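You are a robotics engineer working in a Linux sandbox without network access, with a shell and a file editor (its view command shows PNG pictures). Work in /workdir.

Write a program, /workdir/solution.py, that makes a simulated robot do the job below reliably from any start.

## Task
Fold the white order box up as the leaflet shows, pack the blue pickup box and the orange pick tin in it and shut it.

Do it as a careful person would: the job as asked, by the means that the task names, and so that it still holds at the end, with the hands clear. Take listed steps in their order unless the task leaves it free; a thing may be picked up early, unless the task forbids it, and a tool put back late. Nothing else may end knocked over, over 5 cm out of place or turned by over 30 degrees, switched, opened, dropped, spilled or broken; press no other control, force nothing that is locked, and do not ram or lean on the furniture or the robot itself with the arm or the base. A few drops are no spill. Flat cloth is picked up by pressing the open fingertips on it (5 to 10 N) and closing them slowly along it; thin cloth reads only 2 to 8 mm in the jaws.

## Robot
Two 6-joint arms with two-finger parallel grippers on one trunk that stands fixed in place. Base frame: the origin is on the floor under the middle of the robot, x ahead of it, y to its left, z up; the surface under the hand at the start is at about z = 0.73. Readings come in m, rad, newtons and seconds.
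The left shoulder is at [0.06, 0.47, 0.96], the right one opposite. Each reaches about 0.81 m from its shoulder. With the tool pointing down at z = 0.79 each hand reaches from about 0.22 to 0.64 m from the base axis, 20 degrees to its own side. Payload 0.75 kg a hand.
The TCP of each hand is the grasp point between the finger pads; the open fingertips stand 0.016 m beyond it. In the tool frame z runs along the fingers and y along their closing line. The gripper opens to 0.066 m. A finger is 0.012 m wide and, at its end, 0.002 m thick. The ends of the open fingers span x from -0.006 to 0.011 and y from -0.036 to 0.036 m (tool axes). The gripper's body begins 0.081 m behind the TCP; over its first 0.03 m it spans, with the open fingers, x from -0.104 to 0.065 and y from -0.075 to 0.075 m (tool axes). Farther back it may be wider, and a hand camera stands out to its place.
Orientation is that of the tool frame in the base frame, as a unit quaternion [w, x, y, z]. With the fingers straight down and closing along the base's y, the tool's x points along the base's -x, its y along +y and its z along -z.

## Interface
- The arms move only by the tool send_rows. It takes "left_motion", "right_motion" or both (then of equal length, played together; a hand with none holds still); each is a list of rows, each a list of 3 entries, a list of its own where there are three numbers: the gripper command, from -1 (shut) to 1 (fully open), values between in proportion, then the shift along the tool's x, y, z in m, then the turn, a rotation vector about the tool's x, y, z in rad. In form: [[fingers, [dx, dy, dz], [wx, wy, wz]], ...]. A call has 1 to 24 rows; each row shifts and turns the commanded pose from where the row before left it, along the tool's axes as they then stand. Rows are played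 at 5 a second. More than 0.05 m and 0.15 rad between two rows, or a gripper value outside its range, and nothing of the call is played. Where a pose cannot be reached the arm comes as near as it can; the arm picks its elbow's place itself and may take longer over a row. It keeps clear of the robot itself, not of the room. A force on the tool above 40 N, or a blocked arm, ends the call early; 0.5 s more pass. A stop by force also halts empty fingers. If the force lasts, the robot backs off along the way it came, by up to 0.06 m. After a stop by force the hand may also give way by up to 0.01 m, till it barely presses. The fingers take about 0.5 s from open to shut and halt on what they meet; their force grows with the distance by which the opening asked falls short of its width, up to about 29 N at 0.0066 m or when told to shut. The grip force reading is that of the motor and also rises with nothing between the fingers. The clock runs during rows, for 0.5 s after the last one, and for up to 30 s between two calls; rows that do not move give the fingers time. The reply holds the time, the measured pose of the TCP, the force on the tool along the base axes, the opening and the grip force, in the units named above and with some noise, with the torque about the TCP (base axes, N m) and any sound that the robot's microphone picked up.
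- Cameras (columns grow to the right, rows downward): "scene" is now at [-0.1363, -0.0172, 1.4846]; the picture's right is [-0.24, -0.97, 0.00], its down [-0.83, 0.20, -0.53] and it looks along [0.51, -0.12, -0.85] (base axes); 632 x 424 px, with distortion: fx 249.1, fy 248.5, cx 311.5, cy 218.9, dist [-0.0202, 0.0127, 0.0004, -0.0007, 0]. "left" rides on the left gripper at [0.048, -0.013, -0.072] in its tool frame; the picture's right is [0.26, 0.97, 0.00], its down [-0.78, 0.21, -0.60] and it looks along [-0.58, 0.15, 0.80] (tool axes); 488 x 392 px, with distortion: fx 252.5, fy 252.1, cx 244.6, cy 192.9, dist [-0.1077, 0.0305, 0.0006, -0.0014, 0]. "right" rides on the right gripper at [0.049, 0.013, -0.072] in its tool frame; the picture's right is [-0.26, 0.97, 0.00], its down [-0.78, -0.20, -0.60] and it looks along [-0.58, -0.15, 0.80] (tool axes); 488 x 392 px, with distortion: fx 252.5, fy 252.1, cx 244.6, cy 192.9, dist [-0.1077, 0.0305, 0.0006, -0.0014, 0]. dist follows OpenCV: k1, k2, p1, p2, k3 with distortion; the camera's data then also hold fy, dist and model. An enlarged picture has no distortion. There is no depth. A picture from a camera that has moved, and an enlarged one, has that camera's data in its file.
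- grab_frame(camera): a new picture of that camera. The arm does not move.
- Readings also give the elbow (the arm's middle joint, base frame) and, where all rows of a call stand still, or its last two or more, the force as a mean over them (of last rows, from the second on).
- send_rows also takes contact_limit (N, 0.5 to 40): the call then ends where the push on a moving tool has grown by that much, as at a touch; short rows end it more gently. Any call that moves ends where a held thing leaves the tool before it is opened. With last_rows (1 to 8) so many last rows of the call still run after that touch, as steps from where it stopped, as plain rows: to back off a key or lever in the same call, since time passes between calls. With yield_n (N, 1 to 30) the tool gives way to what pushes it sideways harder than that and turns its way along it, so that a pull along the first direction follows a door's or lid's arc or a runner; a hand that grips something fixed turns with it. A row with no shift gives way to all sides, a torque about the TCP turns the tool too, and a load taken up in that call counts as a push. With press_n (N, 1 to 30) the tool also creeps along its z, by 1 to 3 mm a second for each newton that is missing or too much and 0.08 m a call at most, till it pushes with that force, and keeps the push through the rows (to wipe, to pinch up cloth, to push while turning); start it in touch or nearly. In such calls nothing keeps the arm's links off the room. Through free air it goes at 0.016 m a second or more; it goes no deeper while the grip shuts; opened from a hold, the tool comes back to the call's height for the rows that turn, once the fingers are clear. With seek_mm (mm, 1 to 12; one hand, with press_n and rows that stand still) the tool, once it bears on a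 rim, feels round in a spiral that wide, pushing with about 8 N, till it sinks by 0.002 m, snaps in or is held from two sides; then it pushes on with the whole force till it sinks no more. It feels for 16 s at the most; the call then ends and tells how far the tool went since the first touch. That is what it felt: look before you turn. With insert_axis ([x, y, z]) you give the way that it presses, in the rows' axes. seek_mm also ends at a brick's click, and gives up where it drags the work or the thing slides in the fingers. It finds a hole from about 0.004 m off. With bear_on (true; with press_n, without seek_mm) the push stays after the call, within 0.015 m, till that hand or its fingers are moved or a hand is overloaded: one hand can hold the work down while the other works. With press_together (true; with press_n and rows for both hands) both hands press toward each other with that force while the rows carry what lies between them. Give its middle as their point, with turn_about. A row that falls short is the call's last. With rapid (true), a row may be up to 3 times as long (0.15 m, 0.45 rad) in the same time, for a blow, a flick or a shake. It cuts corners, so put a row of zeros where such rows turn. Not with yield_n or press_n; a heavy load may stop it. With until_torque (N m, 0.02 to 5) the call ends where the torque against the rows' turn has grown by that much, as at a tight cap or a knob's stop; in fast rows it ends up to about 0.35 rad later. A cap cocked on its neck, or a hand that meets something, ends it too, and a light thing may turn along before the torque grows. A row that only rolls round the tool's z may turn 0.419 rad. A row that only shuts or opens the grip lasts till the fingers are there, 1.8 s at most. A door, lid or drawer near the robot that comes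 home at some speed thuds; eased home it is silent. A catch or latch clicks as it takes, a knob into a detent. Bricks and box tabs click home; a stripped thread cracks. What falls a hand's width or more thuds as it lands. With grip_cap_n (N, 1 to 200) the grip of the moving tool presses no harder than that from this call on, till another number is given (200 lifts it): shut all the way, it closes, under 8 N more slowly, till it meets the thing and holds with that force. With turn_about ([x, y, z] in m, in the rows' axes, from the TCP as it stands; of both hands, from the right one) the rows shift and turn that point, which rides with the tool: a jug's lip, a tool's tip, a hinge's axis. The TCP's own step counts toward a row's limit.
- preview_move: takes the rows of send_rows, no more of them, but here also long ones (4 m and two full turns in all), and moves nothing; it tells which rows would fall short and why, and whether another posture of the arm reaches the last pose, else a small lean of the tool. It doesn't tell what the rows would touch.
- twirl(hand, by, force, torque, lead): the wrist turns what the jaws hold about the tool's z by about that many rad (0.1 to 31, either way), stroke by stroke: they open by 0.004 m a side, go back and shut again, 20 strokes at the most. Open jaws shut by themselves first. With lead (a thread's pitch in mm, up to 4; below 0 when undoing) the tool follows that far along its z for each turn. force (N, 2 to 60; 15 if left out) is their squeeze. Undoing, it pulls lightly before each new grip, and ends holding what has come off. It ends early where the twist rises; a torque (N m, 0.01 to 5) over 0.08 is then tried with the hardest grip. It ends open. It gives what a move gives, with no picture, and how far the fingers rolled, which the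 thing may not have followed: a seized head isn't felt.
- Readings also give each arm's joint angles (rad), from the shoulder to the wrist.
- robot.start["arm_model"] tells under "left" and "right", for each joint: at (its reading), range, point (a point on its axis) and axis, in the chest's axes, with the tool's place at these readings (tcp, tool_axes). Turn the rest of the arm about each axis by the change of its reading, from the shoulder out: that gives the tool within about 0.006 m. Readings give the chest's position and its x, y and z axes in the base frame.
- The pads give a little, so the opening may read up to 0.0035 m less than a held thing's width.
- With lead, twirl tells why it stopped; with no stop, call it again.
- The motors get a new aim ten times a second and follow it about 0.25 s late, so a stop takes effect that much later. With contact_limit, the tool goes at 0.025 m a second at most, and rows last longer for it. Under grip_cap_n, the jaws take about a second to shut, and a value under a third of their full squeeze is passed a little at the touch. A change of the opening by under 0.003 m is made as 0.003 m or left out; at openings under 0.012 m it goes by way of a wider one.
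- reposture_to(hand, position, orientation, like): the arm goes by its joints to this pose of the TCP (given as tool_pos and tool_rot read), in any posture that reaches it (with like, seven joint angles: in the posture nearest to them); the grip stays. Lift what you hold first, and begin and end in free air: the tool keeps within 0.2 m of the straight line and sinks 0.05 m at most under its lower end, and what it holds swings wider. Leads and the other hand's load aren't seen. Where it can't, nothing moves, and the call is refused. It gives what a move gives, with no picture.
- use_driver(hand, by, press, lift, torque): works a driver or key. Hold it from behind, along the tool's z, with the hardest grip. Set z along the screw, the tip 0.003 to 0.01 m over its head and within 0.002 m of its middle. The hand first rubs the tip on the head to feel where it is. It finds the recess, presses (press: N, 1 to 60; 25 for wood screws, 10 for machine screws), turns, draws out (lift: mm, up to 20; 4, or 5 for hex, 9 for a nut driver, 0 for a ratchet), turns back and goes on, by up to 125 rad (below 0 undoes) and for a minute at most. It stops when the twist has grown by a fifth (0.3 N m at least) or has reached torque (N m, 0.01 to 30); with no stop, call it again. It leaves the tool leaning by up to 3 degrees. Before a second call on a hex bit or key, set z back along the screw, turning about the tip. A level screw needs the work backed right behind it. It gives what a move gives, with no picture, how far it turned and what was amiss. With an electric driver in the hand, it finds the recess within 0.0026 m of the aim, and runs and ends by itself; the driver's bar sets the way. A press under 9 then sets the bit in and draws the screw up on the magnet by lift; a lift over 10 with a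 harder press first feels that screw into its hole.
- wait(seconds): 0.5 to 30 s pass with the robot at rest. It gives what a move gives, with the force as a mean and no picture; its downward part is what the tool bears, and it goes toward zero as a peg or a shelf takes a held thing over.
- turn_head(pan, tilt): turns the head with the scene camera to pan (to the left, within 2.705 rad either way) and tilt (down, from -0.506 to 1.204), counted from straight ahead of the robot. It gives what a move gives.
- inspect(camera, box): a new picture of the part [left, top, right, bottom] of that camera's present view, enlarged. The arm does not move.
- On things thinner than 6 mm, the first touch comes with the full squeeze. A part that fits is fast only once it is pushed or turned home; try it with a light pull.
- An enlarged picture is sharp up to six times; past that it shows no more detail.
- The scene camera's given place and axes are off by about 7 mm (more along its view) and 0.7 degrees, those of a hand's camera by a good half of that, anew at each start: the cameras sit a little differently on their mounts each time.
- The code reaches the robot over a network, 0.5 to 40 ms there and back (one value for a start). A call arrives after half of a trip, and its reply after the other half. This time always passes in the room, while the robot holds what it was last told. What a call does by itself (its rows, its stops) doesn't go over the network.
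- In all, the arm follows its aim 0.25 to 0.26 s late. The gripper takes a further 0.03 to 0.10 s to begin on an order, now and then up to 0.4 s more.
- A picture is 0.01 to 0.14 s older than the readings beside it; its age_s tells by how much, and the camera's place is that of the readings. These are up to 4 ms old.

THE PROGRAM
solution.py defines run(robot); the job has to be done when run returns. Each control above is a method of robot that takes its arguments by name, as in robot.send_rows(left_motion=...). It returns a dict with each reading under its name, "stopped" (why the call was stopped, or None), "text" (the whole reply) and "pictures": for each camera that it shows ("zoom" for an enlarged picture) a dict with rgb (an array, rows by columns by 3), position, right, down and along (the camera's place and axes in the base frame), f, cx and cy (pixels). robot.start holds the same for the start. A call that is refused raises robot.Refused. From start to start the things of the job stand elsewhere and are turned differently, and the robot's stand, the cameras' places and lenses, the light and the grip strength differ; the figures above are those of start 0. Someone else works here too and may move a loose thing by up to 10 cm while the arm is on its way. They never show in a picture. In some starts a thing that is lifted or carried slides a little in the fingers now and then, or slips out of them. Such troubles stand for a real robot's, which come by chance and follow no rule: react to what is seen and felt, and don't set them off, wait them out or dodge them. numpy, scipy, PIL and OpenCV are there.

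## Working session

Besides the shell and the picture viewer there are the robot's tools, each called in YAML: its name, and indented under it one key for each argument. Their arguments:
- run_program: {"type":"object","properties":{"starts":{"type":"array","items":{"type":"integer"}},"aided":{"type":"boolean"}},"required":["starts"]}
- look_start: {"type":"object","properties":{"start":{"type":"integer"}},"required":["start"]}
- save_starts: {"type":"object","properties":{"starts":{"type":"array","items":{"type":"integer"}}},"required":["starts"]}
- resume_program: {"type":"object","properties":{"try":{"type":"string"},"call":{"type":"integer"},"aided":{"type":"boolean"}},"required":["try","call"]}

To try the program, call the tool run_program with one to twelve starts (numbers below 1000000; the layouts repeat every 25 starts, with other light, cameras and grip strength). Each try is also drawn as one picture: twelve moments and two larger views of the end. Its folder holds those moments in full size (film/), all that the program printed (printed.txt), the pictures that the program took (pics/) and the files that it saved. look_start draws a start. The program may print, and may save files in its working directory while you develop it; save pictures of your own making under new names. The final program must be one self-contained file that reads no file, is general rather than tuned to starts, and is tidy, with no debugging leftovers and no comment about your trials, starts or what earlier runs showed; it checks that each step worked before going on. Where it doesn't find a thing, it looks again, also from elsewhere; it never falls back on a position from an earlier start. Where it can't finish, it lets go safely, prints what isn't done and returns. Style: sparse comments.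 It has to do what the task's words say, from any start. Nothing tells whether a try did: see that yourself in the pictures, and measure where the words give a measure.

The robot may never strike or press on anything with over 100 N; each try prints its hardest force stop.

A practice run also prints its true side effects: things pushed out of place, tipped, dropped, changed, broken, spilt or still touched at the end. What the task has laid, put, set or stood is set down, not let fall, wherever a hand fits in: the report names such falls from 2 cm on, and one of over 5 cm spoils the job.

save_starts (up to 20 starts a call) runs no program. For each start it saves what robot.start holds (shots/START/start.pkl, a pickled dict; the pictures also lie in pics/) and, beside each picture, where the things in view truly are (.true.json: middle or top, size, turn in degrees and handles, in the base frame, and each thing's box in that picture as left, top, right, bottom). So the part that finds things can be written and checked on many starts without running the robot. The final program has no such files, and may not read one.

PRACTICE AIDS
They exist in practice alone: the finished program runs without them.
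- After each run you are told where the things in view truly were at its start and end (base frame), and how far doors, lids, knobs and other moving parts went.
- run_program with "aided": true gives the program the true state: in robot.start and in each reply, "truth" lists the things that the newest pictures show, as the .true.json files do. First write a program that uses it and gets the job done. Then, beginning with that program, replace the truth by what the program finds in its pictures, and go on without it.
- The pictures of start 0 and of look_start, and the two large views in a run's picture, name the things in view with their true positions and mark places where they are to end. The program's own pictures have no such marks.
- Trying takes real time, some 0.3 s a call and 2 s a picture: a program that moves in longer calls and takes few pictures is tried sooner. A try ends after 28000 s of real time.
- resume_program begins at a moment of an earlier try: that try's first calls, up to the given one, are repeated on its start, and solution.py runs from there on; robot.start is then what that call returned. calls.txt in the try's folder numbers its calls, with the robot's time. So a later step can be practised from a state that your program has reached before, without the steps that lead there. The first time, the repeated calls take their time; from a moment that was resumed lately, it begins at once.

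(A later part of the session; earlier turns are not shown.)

```bash
cd /workdir && ls dev && cat mk.sh
```

```text
a2.py
a3.py
a4.py
a5.py
aid.py
base.py
e1.py
e2.py
e3.py
e4.py
e5.py
e6.py
e7.py
e8.py
f1.py
fold.py
fold_old.py
g1.py
g2.py
g3.py
g4.py
g5.py
g6.py
g7.py
g8.py
g9.py
h1.py
h2.py
h3.py
h4.py
i1.py
id1.py
id2.py
job.py
kin.py
lib.py
lid.py
steps.py
steps_051.py
cat dev/lib.py dev/fold.py dev/steps.py dev/lid.py dev/aid.py dev/job.py "$@" > solution.py
```

```bash
cd /workdir && cat dev/lib.py dev/fold.py
```

```text
import re
import numpy as np
import cv2
from scipy.spatial.transform import Rotation as Rot

X, Y, Z = np.eye(3)
DEG = np.pi / 180
TABLE = 0.73
TIP = 0.016
JAWS = 0.066
KP = np.array([77, 210, 190, 38, 60, 15])
EFFORT = np.array([3, 3, 3, 0.8, 1.2, 0.3])
LOW = np.array([-3.05, -1.81, 0.04, -3.05, -1.83, -3.05])
HIGH = np.array([3.05, 1.22, 3.10, 3.05, 2.19, 3.05])
UPPER, FORE, HAND, CRANK = 0.3058, 0.3, 0.216, 0.196
FLANGE = np.array([[0, 0, 1.0], [0, 1, 0], [-1, 0, 0]])
HULL = np.array([[x, y, z] for xs, y0, zs in (((-22, 22), 75, (-97, -124)), ((48, 65), 22, (-86, -108)),
                                              ((-50, -104), 30, (-121, -156)), ((-35, 35), 35, (-216, -250)))
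                 for x in xs for y in (-y0, y0) for z in zs]) / 1000


class Failed(Exception):
    pass


def unit(v):
    return np.asarray(v, float) / np.linalg.norm(v)


def rotv(v):
    return cv2.Rodrigues(np.asarray(v, float))[0]


def logr(R):
    return Rot.from_matrix(R).as_rotvec()


def frame(z, y):
    z = unit(z)
    y = unit(y - np.dot(y, z) * z)
    return np.column_stack([np.cross(y, z), y, z])


class Pose:
    """Point between the fingertips, tool axes, jaw opening, and the push wanted at a point of the tool."""

    def __init__(self, p, R, w=JAWS, F=(0, 0, 0), at=(0, 0, 0)):
        self.p, self.R, self.w = np.array(p, float), R, w
        self.F, self.at = np.array(F, float), np.array(at, float)

    def but(self, **changes):
        return Pose(**{**vars(self), **changes})

    def up(self, height):
        return self.but(p=self.p + height * Z, F=(0, 0, 0))

    def back(self, way):
        return self.but(p=self.p - way * self.R[:, 2], F=(0, 0, 0))

    def toward(self, other, t):
        mix = lambda a, b: a + (b - a) * t
        return Pose(mix(self.p, other.p), self.R @ rotv(logr(self.R.T @ other.R) * t), mix(self.w, other.w),
                    mix(self.F, other.F), mix(self.at, other.at))


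class Arm:
    def __init__(self, name, start):
        self.name = name
        self.side = 1 if name == 'left' else -1
        self.shoulder = np.array([0.06, 0.47 * self.side, 0.96])
        self.trim = np.array([0, -0.004, -0.001, 0.007, -0.002, -0.003])
        self.q = np.zeros(6)
        self.read(start)
        self.settle(self.opening)

    def read(self, reply):
        get = lambda key: np.array(reply[f'{self.name}_{key}'])
        self.R = Rot.from_quat(np.roll(get('tool_rot'), -1)).as_matrix()
        self.tip = get('tool_pos') + TIP * self.R[:, 2]
        self.force, self.torque = get('wrist_force'), get('torque')
        self.opening, self.squeeze = float(get('opening')), float(get('grasp_force'))
        q = self.ik(self.tip, self.R)[0]
        self.went, self.q = np.clip((q - self.q) / 0.006, -1, 1), q

    def settle(self, w):
        """The commanded pose is the measured one."""
        self.cmd = self.aim = Pose(self.tip, self.R, w)
        self.qa, self.easy, self.band = self.q, self.q, np.zeros(6)
        self.slack, self.run, self.load, self.bias = np.zeros((4, 6))

    def fk(self, q):
        R, p, axes, points = np.eye(3), self.shoulder, [], []
        links = (0 * X, UPPER * (X * np.sin(CRANK) + Z * np.cos(CRANK)), 0 * X, FORE * X, 0 * X, HAND * X)
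        for axis, angle, link in zip((Z, Y, Y, X, Y, X), q - [0, 0, np.pi / 2, 0, 0, 0], links):
            axes.append(R @ axis)
            points.append(p)
            R = R @ rotv(axis * angle)
            p = p + R @ link
        return p, R @ FLANGE, np.vstack([np.cross(axes, p - np.array(points)).T, np.array(axes).T])

    def ik(self, p, R):
        d = p - HAND * R[:, 2] - self.shoulder
        reach = np.linalg.norm(d)
        far = np.clip(reach, 0.05, UPPER + FORE - 1e-4)
        yaw, rise = np.arctan2(d[1], d[0]), np.arcsin(d[2] / reach)
        corner = lambda a, b: np.arccos((a * a + far * far - b * b) / (2 * a * far))
        shoulder, slope = np.pi / 2 - rise - corner(UPPER, FORE) - CRANK, corner(FORE, UPPER) - rise
        M = (rotv(Z * yaw) @ rotv(Y * slope)).T @ R @ FLANGE.T
        return np.array([yaw, shoulder, slope + np.pi / 2 - shoulder, np.arctan2(M[1, 0], -M[2, 0]),
                         np.arccos(np.clip(M[0, 0], -1, 1)), np.arctan2(M[0, 1], M[0, 2])]), reach

    def room(self, poses):
        """How comfortably the arm gets through these poses: under 0 it doesn't, 1 is ample."""
        worst, before = 1.0, None
        for pose in poses:
            q, reach = self.ik(pose.p, pose.R)
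            hull = pose.p + HULL @ pose.R.T
            plate = np.maximum(hull[:, 0] - 0.205, hull[:, 2] - 0.84).min()
            worst = min(worst, (0.592 - reach) / 0.05, (reach - 0.17) / 0.05, (np.minimum(q - LOW, HIGH - q).min() - 0.05) / 0.3,
                        (q[4] - 0.25) / 0.4, plate / 0.02, -1 if before is not None and np.abs(q - before).max() > 2.5 else 1)
            before = q
        return worst

    def row(self, pose):
        """One row to the pose, with what the soft joints need on top for their friction and for the push."""
        q, reach = self.ik(pose.p, pose.R)
        far = reach - 0.45
        band = np.array([4.2, 11 + 28 * far, 5.2, 1.5, 1.5, 2]) / 1000
        sag = np.array([0, -55 * far, 44 * far + 220 * far ** 2, 0, 0, 0]) / 1000
        load = self.fk(q)[2].T @ np.r_[pose.F, np.cross(pose.R @ pose.at, pose.F)] / KP
        self.slack = np.clip(self.slack + (q - self.qa + load - self.load) / 0.002, -1, 1)
        self.run = np.where(self.run * (q - self.qa) < 0, 0, self.run) + q - self.qa
        self.qa, self.load, self.aim, self.band = q, load, pose, band
        self.easy = q + band * self.slack + load + self.bias
        was, goal = self.cmd.back(TIP), Pose(*self.fk(q + band * self.slack + sag + self.trim + load + self.bias)[:2]).back(TIP)
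        shift, turn = was.R.T @ (goal.p - was.p), logr(was.R.T @ goal.R)
        share = 1 / max(1, np.linalg.norm(shift) / 0.049, np.linalg.norm(turn) / 0.148)
        self.cmd = was.toward(goal, share).back(-TIP)
        return [float(np.clip(2 * pose.w / JAWS - 1, -1, 1)), (shift * share).tolist(), (turn * share).tolist()]

    def push(self):
        """The force that the tool puts on the work, from how far the joints are held back; smooth joints count most."""
        J = self.fk(self.q)[2]
        J = J[:3] + np.cross(J[3:].T, self.R @ self.aim.at).T
        doubt = KP * (0.004 + self.band * (1 - np.abs(self.went)))
        return np.linalg.lstsq(J.T / doubt[:, None], KP * (self.easy - self.q - self.band * self.went) / doubt, rcond=None)[0]

    def learn(self):
        moved = np.abs(self.run) > 0.012
        change = 0.6 * (moved | (np.arange(6) > 2)) * np.clip(self.qa - self.q, -0.015, 0.015)
        self.trim, self.easy = self.trim + change, self.easy - change
        self.qa = self.q

    def lean_in(self):
        """Push harder where the work holds the hand back."""
        self.bias = np.clip(self.bias + 0.6 * (self.qa - self.q), -EFFORT / KP, EFFORT / KP)

    def route(self, goal, height):
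        """Over to the goal by the joints, with the fingertips at least this high."""
        ends = [e.up(max(0, height - e.p[2])) for e in (self.aim, goal)]
        qs = [self.ik(e.p, e.R)[0] for e in ends]
        count = int(max(np.abs(qs[1] - qs[0]).max() / 0.12, np.linalg.norm(ends[1].p - ends[0].p) / 0.036)) + 1
        way = []
        for t in np.linspace(0, 1, count + 1):
            pose = Pose(*self.fk(qs[0] + (qs[1] - qs[0]) * t)[:2], ends[0].toward(ends[1], t).w)
            way.append(pose.up(max(0, height - pose.p[2])))
        return way + [goal]


class Motion:
    def __init__(self, robot):
        self.robot = robot
        self.left, self.right = self.arms = [Arm(name, robot.start) for name in ('left', 'right')]

    def take(self, reply):
        for arm in self.arms:
            arm.read(reply)
        self.reply = reply
        return reply

    def move(self, ways, step=0.035, turn=0.125, free=False, **options):
        rows = {}
        for arm, way in ways.items():
            rows[arm], a = [], arm.aim
            for b in way:
                count = int(np.ceil(max(np.linalg.norm(b.p - a.p) / step, np.linalg.norm(logr(a.R.T @ b.R)) / turn,
                                        np.linalg.norm(b.F - a.F) / 4, 1) - 1e-6))
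                rows[arm] += [a.toward(b, (i + 1) / count) for i in range(count)]
                a = b
        while any(rows.values()):
            count = min(24, max(map(len, rows.values())))
            poses = {arm: (way + [way[-1] if way else arm.aim] * count)[:count] for arm, way in rows.items()}
            call = {arm.name + '_motion': [arm.row(pose) for pose in way] for arm, way in poses.items()}
            text = self.robot.preview_move(**call)['text']
            if 'would fall short' in text:
                raise Failed(text)
            stop = self.take(self.robot.send_rows(**call, **options))['stopped']
            if stop:
                count = int(re.search(r'row (\d+)', stop + ' row 1').group(1))
                aims = {arm: poses[arm][count - 1] if arm in poses else arm.aim for arm in self.arms}
                for arm in self.arms:
                    arm.settle(aims[arm].w)
                if 'left the tool' not in stop:
                    raise Failed(stop)
                rows = {arm: [aims[arm]] + rows.get(arm, [])[count:] for arm in self.arms}
            else:
                rows = {arm: way[count:] for arm, way in rows.items()}
        if free:
            for arm in ways:
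                arm.learn()
        return True

    def go(self, arm, *way, **options):
        return self.move({arm: way}, **options)

    def travel(self, arm, goal, height=TABLE + 0.085):
        return self.go(arm, *arm.route(goal, height), goal, free=True)
MM = 0.001
# name: middle of the crease, way out from it, width, length (mm, box frame)
FLAPS = {'left side': ((-91.5, 0), (-1, 0), 50.3, 190), 'right side': ((91.5, 0), (1, 0), 50.3, 190),
         'lid flap': ((0, 328), (0, 1), 42, 166), 'front wall': ((0, -98.3), (0, -1), 103.7, 183)}


def sin(degrees):
    return np.sin(degrees * DEG)


def cos(degrees):
    return np.cos(degrees * DEG)


def moment(angle, rest=0.0):
    """What a crease of 190 mm takes to hold at this angle (N mm)."""
    return 230 * np.clip((angle - rest) / (rest * 2 / 3 + 13.5), 0, 1)


class Box:
    def __init__(self, c, yaw, angles=None):
        self.c, self.yaw, self.B = np.array([c[0], c[1], TABLE]), yaw, rotv(Z * yaw)
        self.angles = dict(angles or {})

    def at(self, u, v, z=0.0):
        return self.c + self.B @ np.array([u, v, z]) * MM


class Crease:
    """A crease that lies on the table, and a hand set to it that leans toward its shoulder."""

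    def __init__(self, box, name, arm, along=0.0, lean=30):
        (u, v), out, self.width, self.length = FLAPS[name]
        self.name = name
        self.n = box.B @ np.array([*out, 0.0])
        self.a = np.cross(Z, self.n)
        self.a *= np.sign(self.a @ (arm.shoulder - box.at(u, v)))
        self.o = box.at(u, v) + self.a * along * MM
        self.flip = np.sign(np.cross(Z, self.n) @ self.a)
        self.lean = lean

    def tip(self, out, z, w, push=(0, 0), tilt=12, lean=None):
        """The outer fingertip so far outside the crease and above the table; a tilt raises the inner one."""
        lean = self.lean if lean is None else lean
        across = cos(tilt) * self.n - sin(tilt) * Z
        back = cos(lean) * (cos(tilt) * Z + sin(tilt) * self.n) + sin(lean) * self.a
        p = self.o + (self.n * out + Z * (z + 5 * sin(lean))) * MM - across * w / 2
        return Pose(p, frame(-back, self.flip * across), w, push[0] * self.n + push[1] * Z, self.flip * Y * w / 2)

    def bend(self, angle, depth, w, rest=0.0, squeeze=0.0, tilt=12):
        """The finger holds the flap at this angle, its tip so far past the flap's edge."""
        along, normal = np.array([cos(angle), sin(angle)]), np.array([-sin(angle), cos(angle)])
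        slope = min(tilt + 5, 90 - angle)
        tip = self.width * along - 1.5 * normal + [0, 1.5] - depth * np.array([sin(slope), cos(slope)])
        lever = self.width - depth * (slope < tilt + 5)
        push = moment(angle, rest) * self.length / 190 / lever * normal - squeeze * along
        return self.tip(tip[0], max(tip[1], 0), w, push, tilt)

    def anchor(self, arm):
        """Take the crease's place from where the fingertip has met the work."""
        at = arm.aim.at
        self.o = self.o + arm.tip + arm.R @ at - arm.aim.p - arm.aim.R @ at

    def felt(self, arm):
        """Where the outer fingertip is: outside the crease and above the table."""
        d = (arm.tip + arm.R @ (self.flip * Y) * arm.opening / 2 - self.o) / MM
        return np.array([d @ self.n, d[2] - 5 * sin(self.lean)])


class Folder(Motion):
    def finger(self, arm, p, least=0, out=None, reach=0.565):
        """Shut fingers set on a point, leaning toward their shoulder as far as the reach asks."""
        out = unit((p - arm.shoulder) * [1, 1, 0]) if out is None else out
        for lean in np.arange(least, 60, 2) * DEG:
            z = out * np.sin(lean) - Z * np.cos(lean)
            if np.linalg.norm(p - HAND * z - arm.shoulder) < reach:
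                break
        return Pose(p + Z * 0.005 * np.sin(lean), frame(z, np.cross(Z, out)), 0.0)

    def shift(self, box, goal, spots):
        """Slide the blank to the goal under two fingers."""
        stages = [Box(box.c + (goal.c - box.c) * t, box.yaw + (goal.yaw - box.yaw) * t) for t in np.linspace(0, 1, 4)]
        ways = {}
        for arm, choice in zip(self.arms, spots):
            tracks = [[self.finger(arm, b.at(u, v, 3)) for b in stages] for u, v in choice]
            ways[arm] = max(tracks, key=lambda way: min(arm.room(way), 0.3))
        self.move({arm: arm.route(way[0].up(0.015), TABLE + 0.1) for arm, way in ways.items()}, free=True)
        self.move({arm: [way[0]] + [p.but(F=-9 * Z) for p in way + way[-1:] * 2] + [way[-1], way[-1].up(0.015)]
                   for arm, way in ways.items()}, step=0.012)
        self.move({arm: [way[-1].up(0.08)] for arm, way in ways.items()})
```

```bash
cd /workdir && cat dev/steps.py dev/lid.py dev/aid.py dev/job.py dev/i1.py
```

```text
class Sides(Folder):
    def hold(self, arm, p, press=17, lean=22, out=None):
        """Bring shut fingers over a point; gives the pose that presses on it."""
        return self.finger(arm, p, lean, out).but(F=-press * Z)

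    def against(self, arm, way, other, hold, **options):
        """Move one hand while the other holds the work against its push."""
        return self.move({arm: way, other: [hold.but(F=hold.F - 0.6 * p.F * [1, 1, 0]) for p in way]}, **options)

    def engage(self, arm, c, rest, w, other, hold, push):
        """Pin the blank with one hand; slide a fingertip of the other along the table to the flap's edge."""
        edge = c.width * (cos(rest) - 0.3 * sin(rest))
        away = c.width + 10
        self.move({arm: arm.route(c.tip(away, 30, w), TABLE + 0.09), other: other.route(hold.up(0.03), TABLE + 0.09)}, free=True)
        self.move({arm: [c.tip(away, 12, w)], other: [hold.up(0.012)]}, free=True, step=0.008)
        self.move({arm: [c.tip(away, 0, w), c.tip(away, 0, w, (0, -5))], other: [hold.up(0), hold]}, step=0.005)
        self.against(arm, [c.tip(edge + 5, 0, w, (-3, -4)), c.tip(edge, 0, w, (-6, -4)), c.tip(edge, 0, w, (-push, -4))], other, hold)
        self.note('engaged', c, arm)
        c.anchor(arm)
        return edge

    def pry(self, c, rest, inside, arm, other, hold, push):
        """Break in a crease that lies this far inside the flap's own, by lifting the blank at the flap's edge."""
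        w = 0.05
        span = inside + self.engage(arm, c, rest, w, other, hold, push)
        need = 270 / span
        lift = lambda t: c.tip(span * cos(t) - inside, span * sin(t), w, (-push * cos(t) - need * sin(t), need * cos(t) - push * sin(t)))
        self.against(arm, [lift(t) for t in (1.5, 4, 7, 11, 16, 21, 26, 31, 36, 37)], other, hold)
        self.note('pried', c, arm, 'wall top', 'inner wall')
        self.against(arm, [lift(t) for t in (30, 22, 14, 8, 4)], other, hold)
        self.against(arm, [c.tip(c.width, 15, w), c.tip(c.width + 15, 15, w)], other, hold)
        self.move({arm: [arm.aim.up(0.06)], other: [hold.up(0), hold.up(0.08)]})

    def pry_side(self, box, name, arm, other):
        rest = box.angles[name]
        hold = self.hold(other, box.at(-120 * np.sign(FLAPS[name][0][0]), 0, 3))
        self.pry(Crease(box, name, arm, 0, 22), rest, 183, arm, other, hold, 10 if rest < 4 else 6)

    def sweep(self, box, name, arm, other, top=142):
        """Fold a side in, far enough over for it to spring back upright."""
        c, w, rest = Crease(box, name, arm, 20), 0.036, box.angles[name]
        hold = self.hold(other, box.at(-40 * np.sign(FLAPS[name][0][0]), 60 * other.side, 3), 17, 28, -other.side * box.B @ Y)
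        self.engage(arm, c, rest, w, other, hold, 7)
        for pair in np.reshape(np.r_[rest + 6, rest + 14, np.linspace(rest + 24, top, 11), top], (-1, 2)):
            way = [c.bend(t, min(15, c.width * sin(rest) + 0.3 * (t - rest)), w, rest, 8 * cos(min(1.2 * t, 90))) for t in pair]
            self.against(arm, way, other, hold)
            arm.lean_in()
        self.note('swept', c, arm)
        arm.bias = np.zeros(6)
        self.against(arm, [c.bend(t, 15, w, 75) for t in np.linspace(top - 10, 68, 5)] + [c.tip(26, 70, w)], other, hold)
        self.move({arm: [arm.aim.up(0.02)], other: [hold.up(0), hold.up(0.09)]})

    def ear(self, box, s, e, lean, top=142):
        """The way of a shut hand that takes an ear round by its free end; s and e tell its corner."""
        def pose(angle, push=1.3):
            late = np.clip(angle / 90, 0, 1)
            R = frame([s * sin(20 * late), -e * sin(lean), -cos(lean)], X * e)
            r = (56 - 0.33 * lean) * (1 - late) + 38 * late
            p = box.at(s * (99.5 - r * sin(angle)), -1.8 + e * (93.2 + r * cos(angle)), 27)
            return Pose(p, box.B @ R, 0.0, box.B @ [-s * cos(angle), -e * sin(angle), 0] * push)
        return [pose(-36, 0)] + [pose(t) for t in np.linspace(-10, top, 11)] + [pose(top)] * 2, [pose(115, 0.5), pose(80, 0), pose(50, 0)]

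    def ears(self, box, e, arm, other):
        hold = self.hold(other, box.at(8, -75 if e > 0 else 62, 3), 15, 32, box.B @ Y * e)
        for s in (1, -1):
            way, back = max((self.ear(box, s, e, lean) for lean in (30, 20, 10, 38, 45)), key=lambda ways: min(arm.room(ways[0]), 0.3))
            name = ('left ' if s < 0 else 'right ') + ('back' if e > 0 else 'front') + ' ear'
            if s > 0:
                self.move({arm: arm.route(way[0].up(0.045), TABLE + 0.09), other: other.route(hold.up(0.012), TABLE + 0.09)}, free=True)
                self.move({arm: way[:1], other: [hold.up(0), hold]}, step=0.015)
            else:
                self.go(arm, *arm.route(way[0], TABLE + 0.085))
            self.go(arm, *way)
            self.note('round', None, None, name, name.split()[0] + ' side')
            self.go(arm, *back, back[-1].up(0.06))
            self.note('rest', None, None, name, name.split()[0] + ' side')
        self.go(other, hold.up(0), hold.up(0.09))

    def astride(self, box, s, v):
        """Shut jaws at the foot of a side wall, leaning so that they hold it upright."""
        return Pose(box.at(s * 92.5, v, 9), frame(box.B @ [s * sin(9), -sin(30), -cos(30)], box.B @ X), 0.0)

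    def pinch(self, arm, take):
        self.go(arm, *[take.but(w=w).up(w / 8) for w in (0.054, 0.054, 0.04, 0.02, 0, 0, 0, 0, 0, 0, 0)], grip_cap_n=14, step=0.02)

    def unpinch(self, arm, take):
        self.go(arm, take, *[take.but(w=w).up(h) for w, h in ((0, 0), (0.012, 0.001), (0.014, 0.002), (0.02, 0.012), (0.034, 0.025))],
                take.but(w=0.04).up(0.08), step=0.02)

    def tip_tray(self, box, arm, other):
        """Break in the front crease: the front wall is pinned and the tray is tipped by its near side, pinched upright."""
        hold = self.hold(other, box.at(0, -120, 3), 17, 34, box.B @ Y)
        take, hinge = self.astride(box, -1, 28), box.at(0, -98.3, 1.5)

        def tipped(angle):
            Q = rotv(box.B @ X * angle * DEG)
            return Pose(hinge + Q @ (take.p - hinge), Q @ take.R, 0.0, Q @ Z * 2.2 * (angle > 0))
        self.move({arm: arm.route(take.but(w=0.054).up(0.065), TABLE + 0.09), other: other.route(hold.up(0.012), TABLE + 0.09)}, free=True)
        self.go(other, hold.up(0), hold)
        self.pinch(arm, take)
        self.note('gripped %.1f' % (arm.opening * 1000), None, None, 'left side', 'front wall')
        self.go(arm, *[tipped(t) for t in np.linspace(5, 40, 8)], tipped(40))
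        self.note('tipped', None, None, 'left side', 'front wall', 'back wall')
        self.go(arm, *[tipped(t) for t in np.linspace(34, 0, 6)], take, take.up(-0.003).but(F=-15 * Z))
        self.go(other, hold.up(0), hold.up(0.06))

    def roll(self, box, arm, other):
        """Stand the front wall up and roll its inner wall over the ears."""
        c = Crease(box, 'front wall', arm, 10, 20)
        names = 'wall top', 'inner wall', 'left side', 'right side', 'left front ear', 'right front ear'
        near, far = self.astride(box, -1, 28), self.astride(box, 1, 15)

        def lead(out, z, tilt, w, push=(0, 0)):
            """The leading fingertip at this place; the other trails it."""
            pose = c.tip(out + w * cos(tilt), z - w * sin(tilt), w * MM, push, tilt, 22 * (1 - tilt / 45))
            return pose.but(at=-pose.at)

        def over(angle, r, tilt, w, need=7):
            return lead(-3 - 4 * min(angle / 135, 1) - r * sin(angle) + 2 * cos(angle), 53 + r * cos(angle) + 2 * sin(angle), tilt, w,
                        (-need * max(cos(angle), 0), -need * sin(angle)))

        def say(tag):
            self.note(tag, c, arm, *names); print('   ', round(arm.opening * 1000, 1), arm.squeeze, round(other.opening * 1000, 1), other.squeeze, [l for l in self.reply['text'].splitlines() if 'sound' in l or 'click' in l])
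        self.travel(arm, lead(122, 16, 45, 0), TABLE + 0.09)
        hold = other.aim
        arc = lambda t, r: lead(r * cos(t), r * sin(t) + 1.5, 45, 0, (-2.8 * sin(t), 2.8 * cos(t)))
        for tag, way in (('under', [lead(122, 7, 45, 0), lead(108, 7, 45, 0), lead(96, 7, 45, 0)]), (90, [arc(12, 93), arc(20, 90), arc(30, 86), arc(45, 84), arc(60, 84), arc(75, 84), arc(90, 84)]),
                         (75, [over(10, 33, 45, 20), over(25, 34, 45, 42), over(40, 35, 45, 56), over(55, 35, 42, 58), over(76, 35, 33, 56)])):
            self.against(arm, way, other, hold)
            say(tag)
        self.unpinch(other, near)
        say('let go')
        self.travel(other, far.but(w=0.054).up(0.07), TABLE + 0.085)
        self.pinch(other, far)
        self.go(other, far.up(-0.003).but(F=-8 * Z))
        say('far')
        for tag, way in ((120, [over(85, 35, 28, 52), over(92, 35, 24, 49), over(105, 35, 17, 46), over(120, 36, 9, 42)]), (150, [over(135, 38, 2, 37), over(150, 40, -1, 30), over(158, 41, -2, 26)]),
                         (165, [over(165, 42, -2, 20, 0)] * 2), (172, [over(172, 42, -2, 14, 0)] * 2), (180, [over(180, 42, -2, 6, 0), over(180, 42, -2, 0, 0), over(180, 42, -2, 0, 0)])):
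            self.go(arm, *way, **({'grip_cap_n': 200} if tag == 150 else {}))
            say(tag)
        self.go(arm, *[arm.aim] * 5, grip_cap_n=10)
        say('relax')
        self.go(arm, *[arm.aim.up(-0.003).but(F=-20 * Z)] * 3)
        say('down')
        self.go(arm, arm.aim.up(0.003), grip_cap_n=200)
        self.zoom(box, -60, 110)
        self.go(arm, *[arm.aim.but(w=0.03)] * 3)
        say('open')
        self.go(arm, arm.aim.up(0.06), step=0.02)
        self.unpinch(other, far)
        say('rolled'); self.zoom(box, -60, 110)
def chain(back, lid, s, out=0.0):
    """Where a point of the lid is (v, z): so far along it from its crease, and so far off its inner face."""
    return (np.array([94.9, 1.5]) + 50 * np.array([cos(back), sin(back)]) + s * np.array([cos(back + lid), sin(back + lid)])
            + out * np.array([-sin(back + lid), cos(back + lid)]))


class Lid(Sides):
    def on_flap(self, box, back, lid, flap, lean=0, pull=0, w=0.0, r=13):
        """Jaws on the faces of the lid's flap, for these angles of the three creases."""
        total = back + lid + flap
        way, normal = np.array([0, cos(total), sin(total)]), np.array([0, -sin(total), cos(total)])
        p = box.at(0, *chain(back, lid, 183.2)) + box.B @ way * r * MM
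        return Pose(p, box.B @ frame(sin(lean) * X - cos(lean) * way, -normal), w, box.B @ [0, cos(back + lid), sin(back + lid)] * pull)

    def raise_lid(self, box, arm, other, goal):
        """Stand the back wall and the lid up, fold the flap in, and turn the box to the goal by it."""
        names = 'back wall', 'lid', 'lid flap'
        c, w, push = Crease(box, 'lid flap', arm, 0, 15), 0.05, 8
        hold = self.hold(other, box.at(0, 10, 3), 17, 26)
        span = 233 + self.engage(arm, c, 0, w, other, hold, push)
        lift = lambda t: c.tip(span * cos(t) - 233, span * sin(t), w, (-push * cos(t) - 1.1 * sin(t), 1.1 * cos(t) - push * sin(t)))
        self.against(arm, [lift(t) for t in (1, 3, 5, 8, 12, 16, 21, 26, 31, 36, 38)], other, hold)
        self.note('pried', c, arm, *names)
        self.against(arm, [lift(t) for t in (31, 24, 17, 11)] + [lift(11).but(F=(0, 0, 0)), c.tip(55, 52, w)], other, hold)
        self.note('rest', c, arm, *names)
        at = lambda *angles, **more: self.on_flap(box, *angles, **more)
        take = at(9, 0, 26, w=JAWS).up(-0.006)
        self.go(arm, take.but(p=take.p + box.B @ Y * 0.05), take)
        self.go(arm, at(10, 2, 22, w=0.03), at(12, 3, 18), at(14, 4, 14), at(16, 5, 10), grip_cap_n=200)
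        self.note('gripped %.1f' % (arm.opening * 1000), None, None, *names)
        for tag, way in (('A', [at(t, 8, 0, pull=2) for t in range(25, 90, 8)] + [at(91, 14, 0, pull=4), at(92, 20, 0, pull=4)]),
                         ('B', [at(t, 110 - t - 4 * (t < 50), 0, pull=-4 * (t < 70)) for t in np.linspace(84, 16, 9)]),
                         ('C', [at(16 + 8 * t, 90 - 62 * t, 105 * t) for t in np.linspace(0.1, 1, 10)]),
                         ('D', [at(24 + 22 * t, 28 + 18 * t, 105 - 50 * t) for t in np.linspace(0.25, 1, 4)])):
            self.go(arm, *way)
            self.note('%s %.1f' % (tag, arm.opening * 1000), None, None, *names)
        self.go(other, hold.up(0), hold.up(0.09), self.finger(other, np.array([0.33, -0.25, 0.86])))
        stages = [Box(box.c + (goal.c - box.c) * t, box.yaw + (goal.yaw - box.yaw) * t) for t in np.linspace(0, 1, 16)]
        self.go(arm, *[self.on_flap(b, 46, 46, 55) for b in stages])
        self.note('turned', None, None, *names)
        self.go(arm, *[arm.aim.but(w=0.04)] * 3, arm.aim.but(w=0.04).back(0.06))
        self.note('free', None, None, *names)
np.set_printoptions(precision=3, suppress=True, linewidth=200)
def sync(m, arm, up=0.0):
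    p = arm.tip - TIP * arm.R[:, 2] + Z * up; R = arm.R
    m.take(m.robot.reposture_to(hand=arm.name, position=p.tolist(), orientation=np.roll(Rot.from_matrix(R).as_quat(), 1).tolist()))
    arm.settle(arm.opening); arm.cmd = Pose(p + TIP * R[:, 2], R)
class Truth:
    def __init__(s, m):
        s.m = m; s.T = {}; take = m.take; s.add(m.robot.start)
        def t(r): s.add(r); return take(r)
        m.take = t
    def add(s, r):
        for t in r.get('truth', []): s.T[t['name'].replace('white order box ', '')] = t
    def look(s, cam='scene'):
        r = s.m.robot.grab_frame(camera=cam); s.add(r); return s.pose()
    def pose(s):
        c = np.array(s.T['inside']['top']); c[2] = TABLE
        l = np.array(s.T['back wall']['pivot']) - np.array(s.T['front wall']['pivot'])
        return c, rotv(Z * np.arctan2(-l[0], l[1]))
    def __getitem__(s, k): return s.T[k]['now'] if k in s.T else None
    def say(s, a, tag, *parts):
        c, B = s.pose()
        print(tag, *[s[p] for p in parts], f"w{a.opening*1000:.1f}/{a.squeeze}", 'M', (B.T @ a.torque).round(1), 'F', (B.T @ a.force).round(0).astype(int), 'e', (1000 * B.T @ (a.tip - a.aim.p)).round(0).astype(int), s.T['inside']['top'], round(np.degrees(logr(B)[2])))
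class Job(Lid):
    def __init__(s, robot):
        super().__init__(robot); s.T = Truth(s)
    def shift(s, box, goal, spots):
        super().shift(box, goal, spots); s.goal = goal
    def look(s, cam='scene'):
        if type(s.robot).__name__ == 'Mock' and hasattr(s, 'goal'):
            s.z = 0; return Box(s.goal.c, s.goal.yaw, {**{k: v['now'] for k, v in s.T.T.items() if 'now' in v}, **getattr(s, 'fake', {})})
        c, B = s.T.look(cam); s.z = s.T.T['inside']['top'][2]
        return Box(c, logr(B)[2], {k: v['now'] for k, v in s.T.T.items() if 'now' in v})
    def park(s, arm):
        s.travel(arm, s.finger(arm, np.array([0.33, -0.33 if arm is s.right else 0.47, 0.93])), 0.86)
    def zoom(s, box, v=0, size=150):
        pic = s.robot.grab_frame(camera='scene')['pictures']['scene']
        d = box.at(0, v, 20) - pic['position']; z = d @ pic['along']
        x, y = pic['cx'] + pic['f'] * (d @ pic['right']) / z, pic['cy'] + pic['f'] * (d @ pic['down']) / z
        s.T.add(s.robot.inspect(camera='scene', box=[int(x - size / 2), int(y - size / 3), int(x + size / 2), int(y + size / 3)]))
    def note(s, tag, c=None, arm=None, *names):
        b = s.look(); t = ''
        if c: F = arm.push(); t = f"{c.name} {b.angles.get(c.name)} at {c.felt(arm).round().astype(int)} F{np.round([F @ c.n, F @ c.a, F[2]]).astype(int)}"
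        print(tag, t, *[b.angles.get(n) for n in names], (b.c[:2] * 1000).round().astype(int), round(s.z * 1000 - 733), round(b.yaw / DEG))
        return b
def resumed(robot, c, yaw, **fake):
    j = Job(robot)
    if type(robot).__name__ == 'Mock':
        j.goal = Box(c, yaw * DEG); j.fake = {k.replace('_', ' '): v for k, v in fake.items()}
    else:
        for a in j.arms: sync(j, a, 0.005)
    return j
def guarded(f):
    def run(robot):
        try: f(robot)
        except Failed as e:
            import traceback
            print('FAILED', str(e)[:230], [f'{x.name}:{x.lineno}' for x in traceback.extract_tb(e.__traceback__)][1:-1])
    return run
@guarded
def run(robot):
    j = resumed(robot, (0.399, 0.101), 4)
    j.raise_lid(j.look(), j.left, j.right, Box((0.37, 0.05), -90 * DEG))
    j.zoom(j.look(), 50, 220)
```

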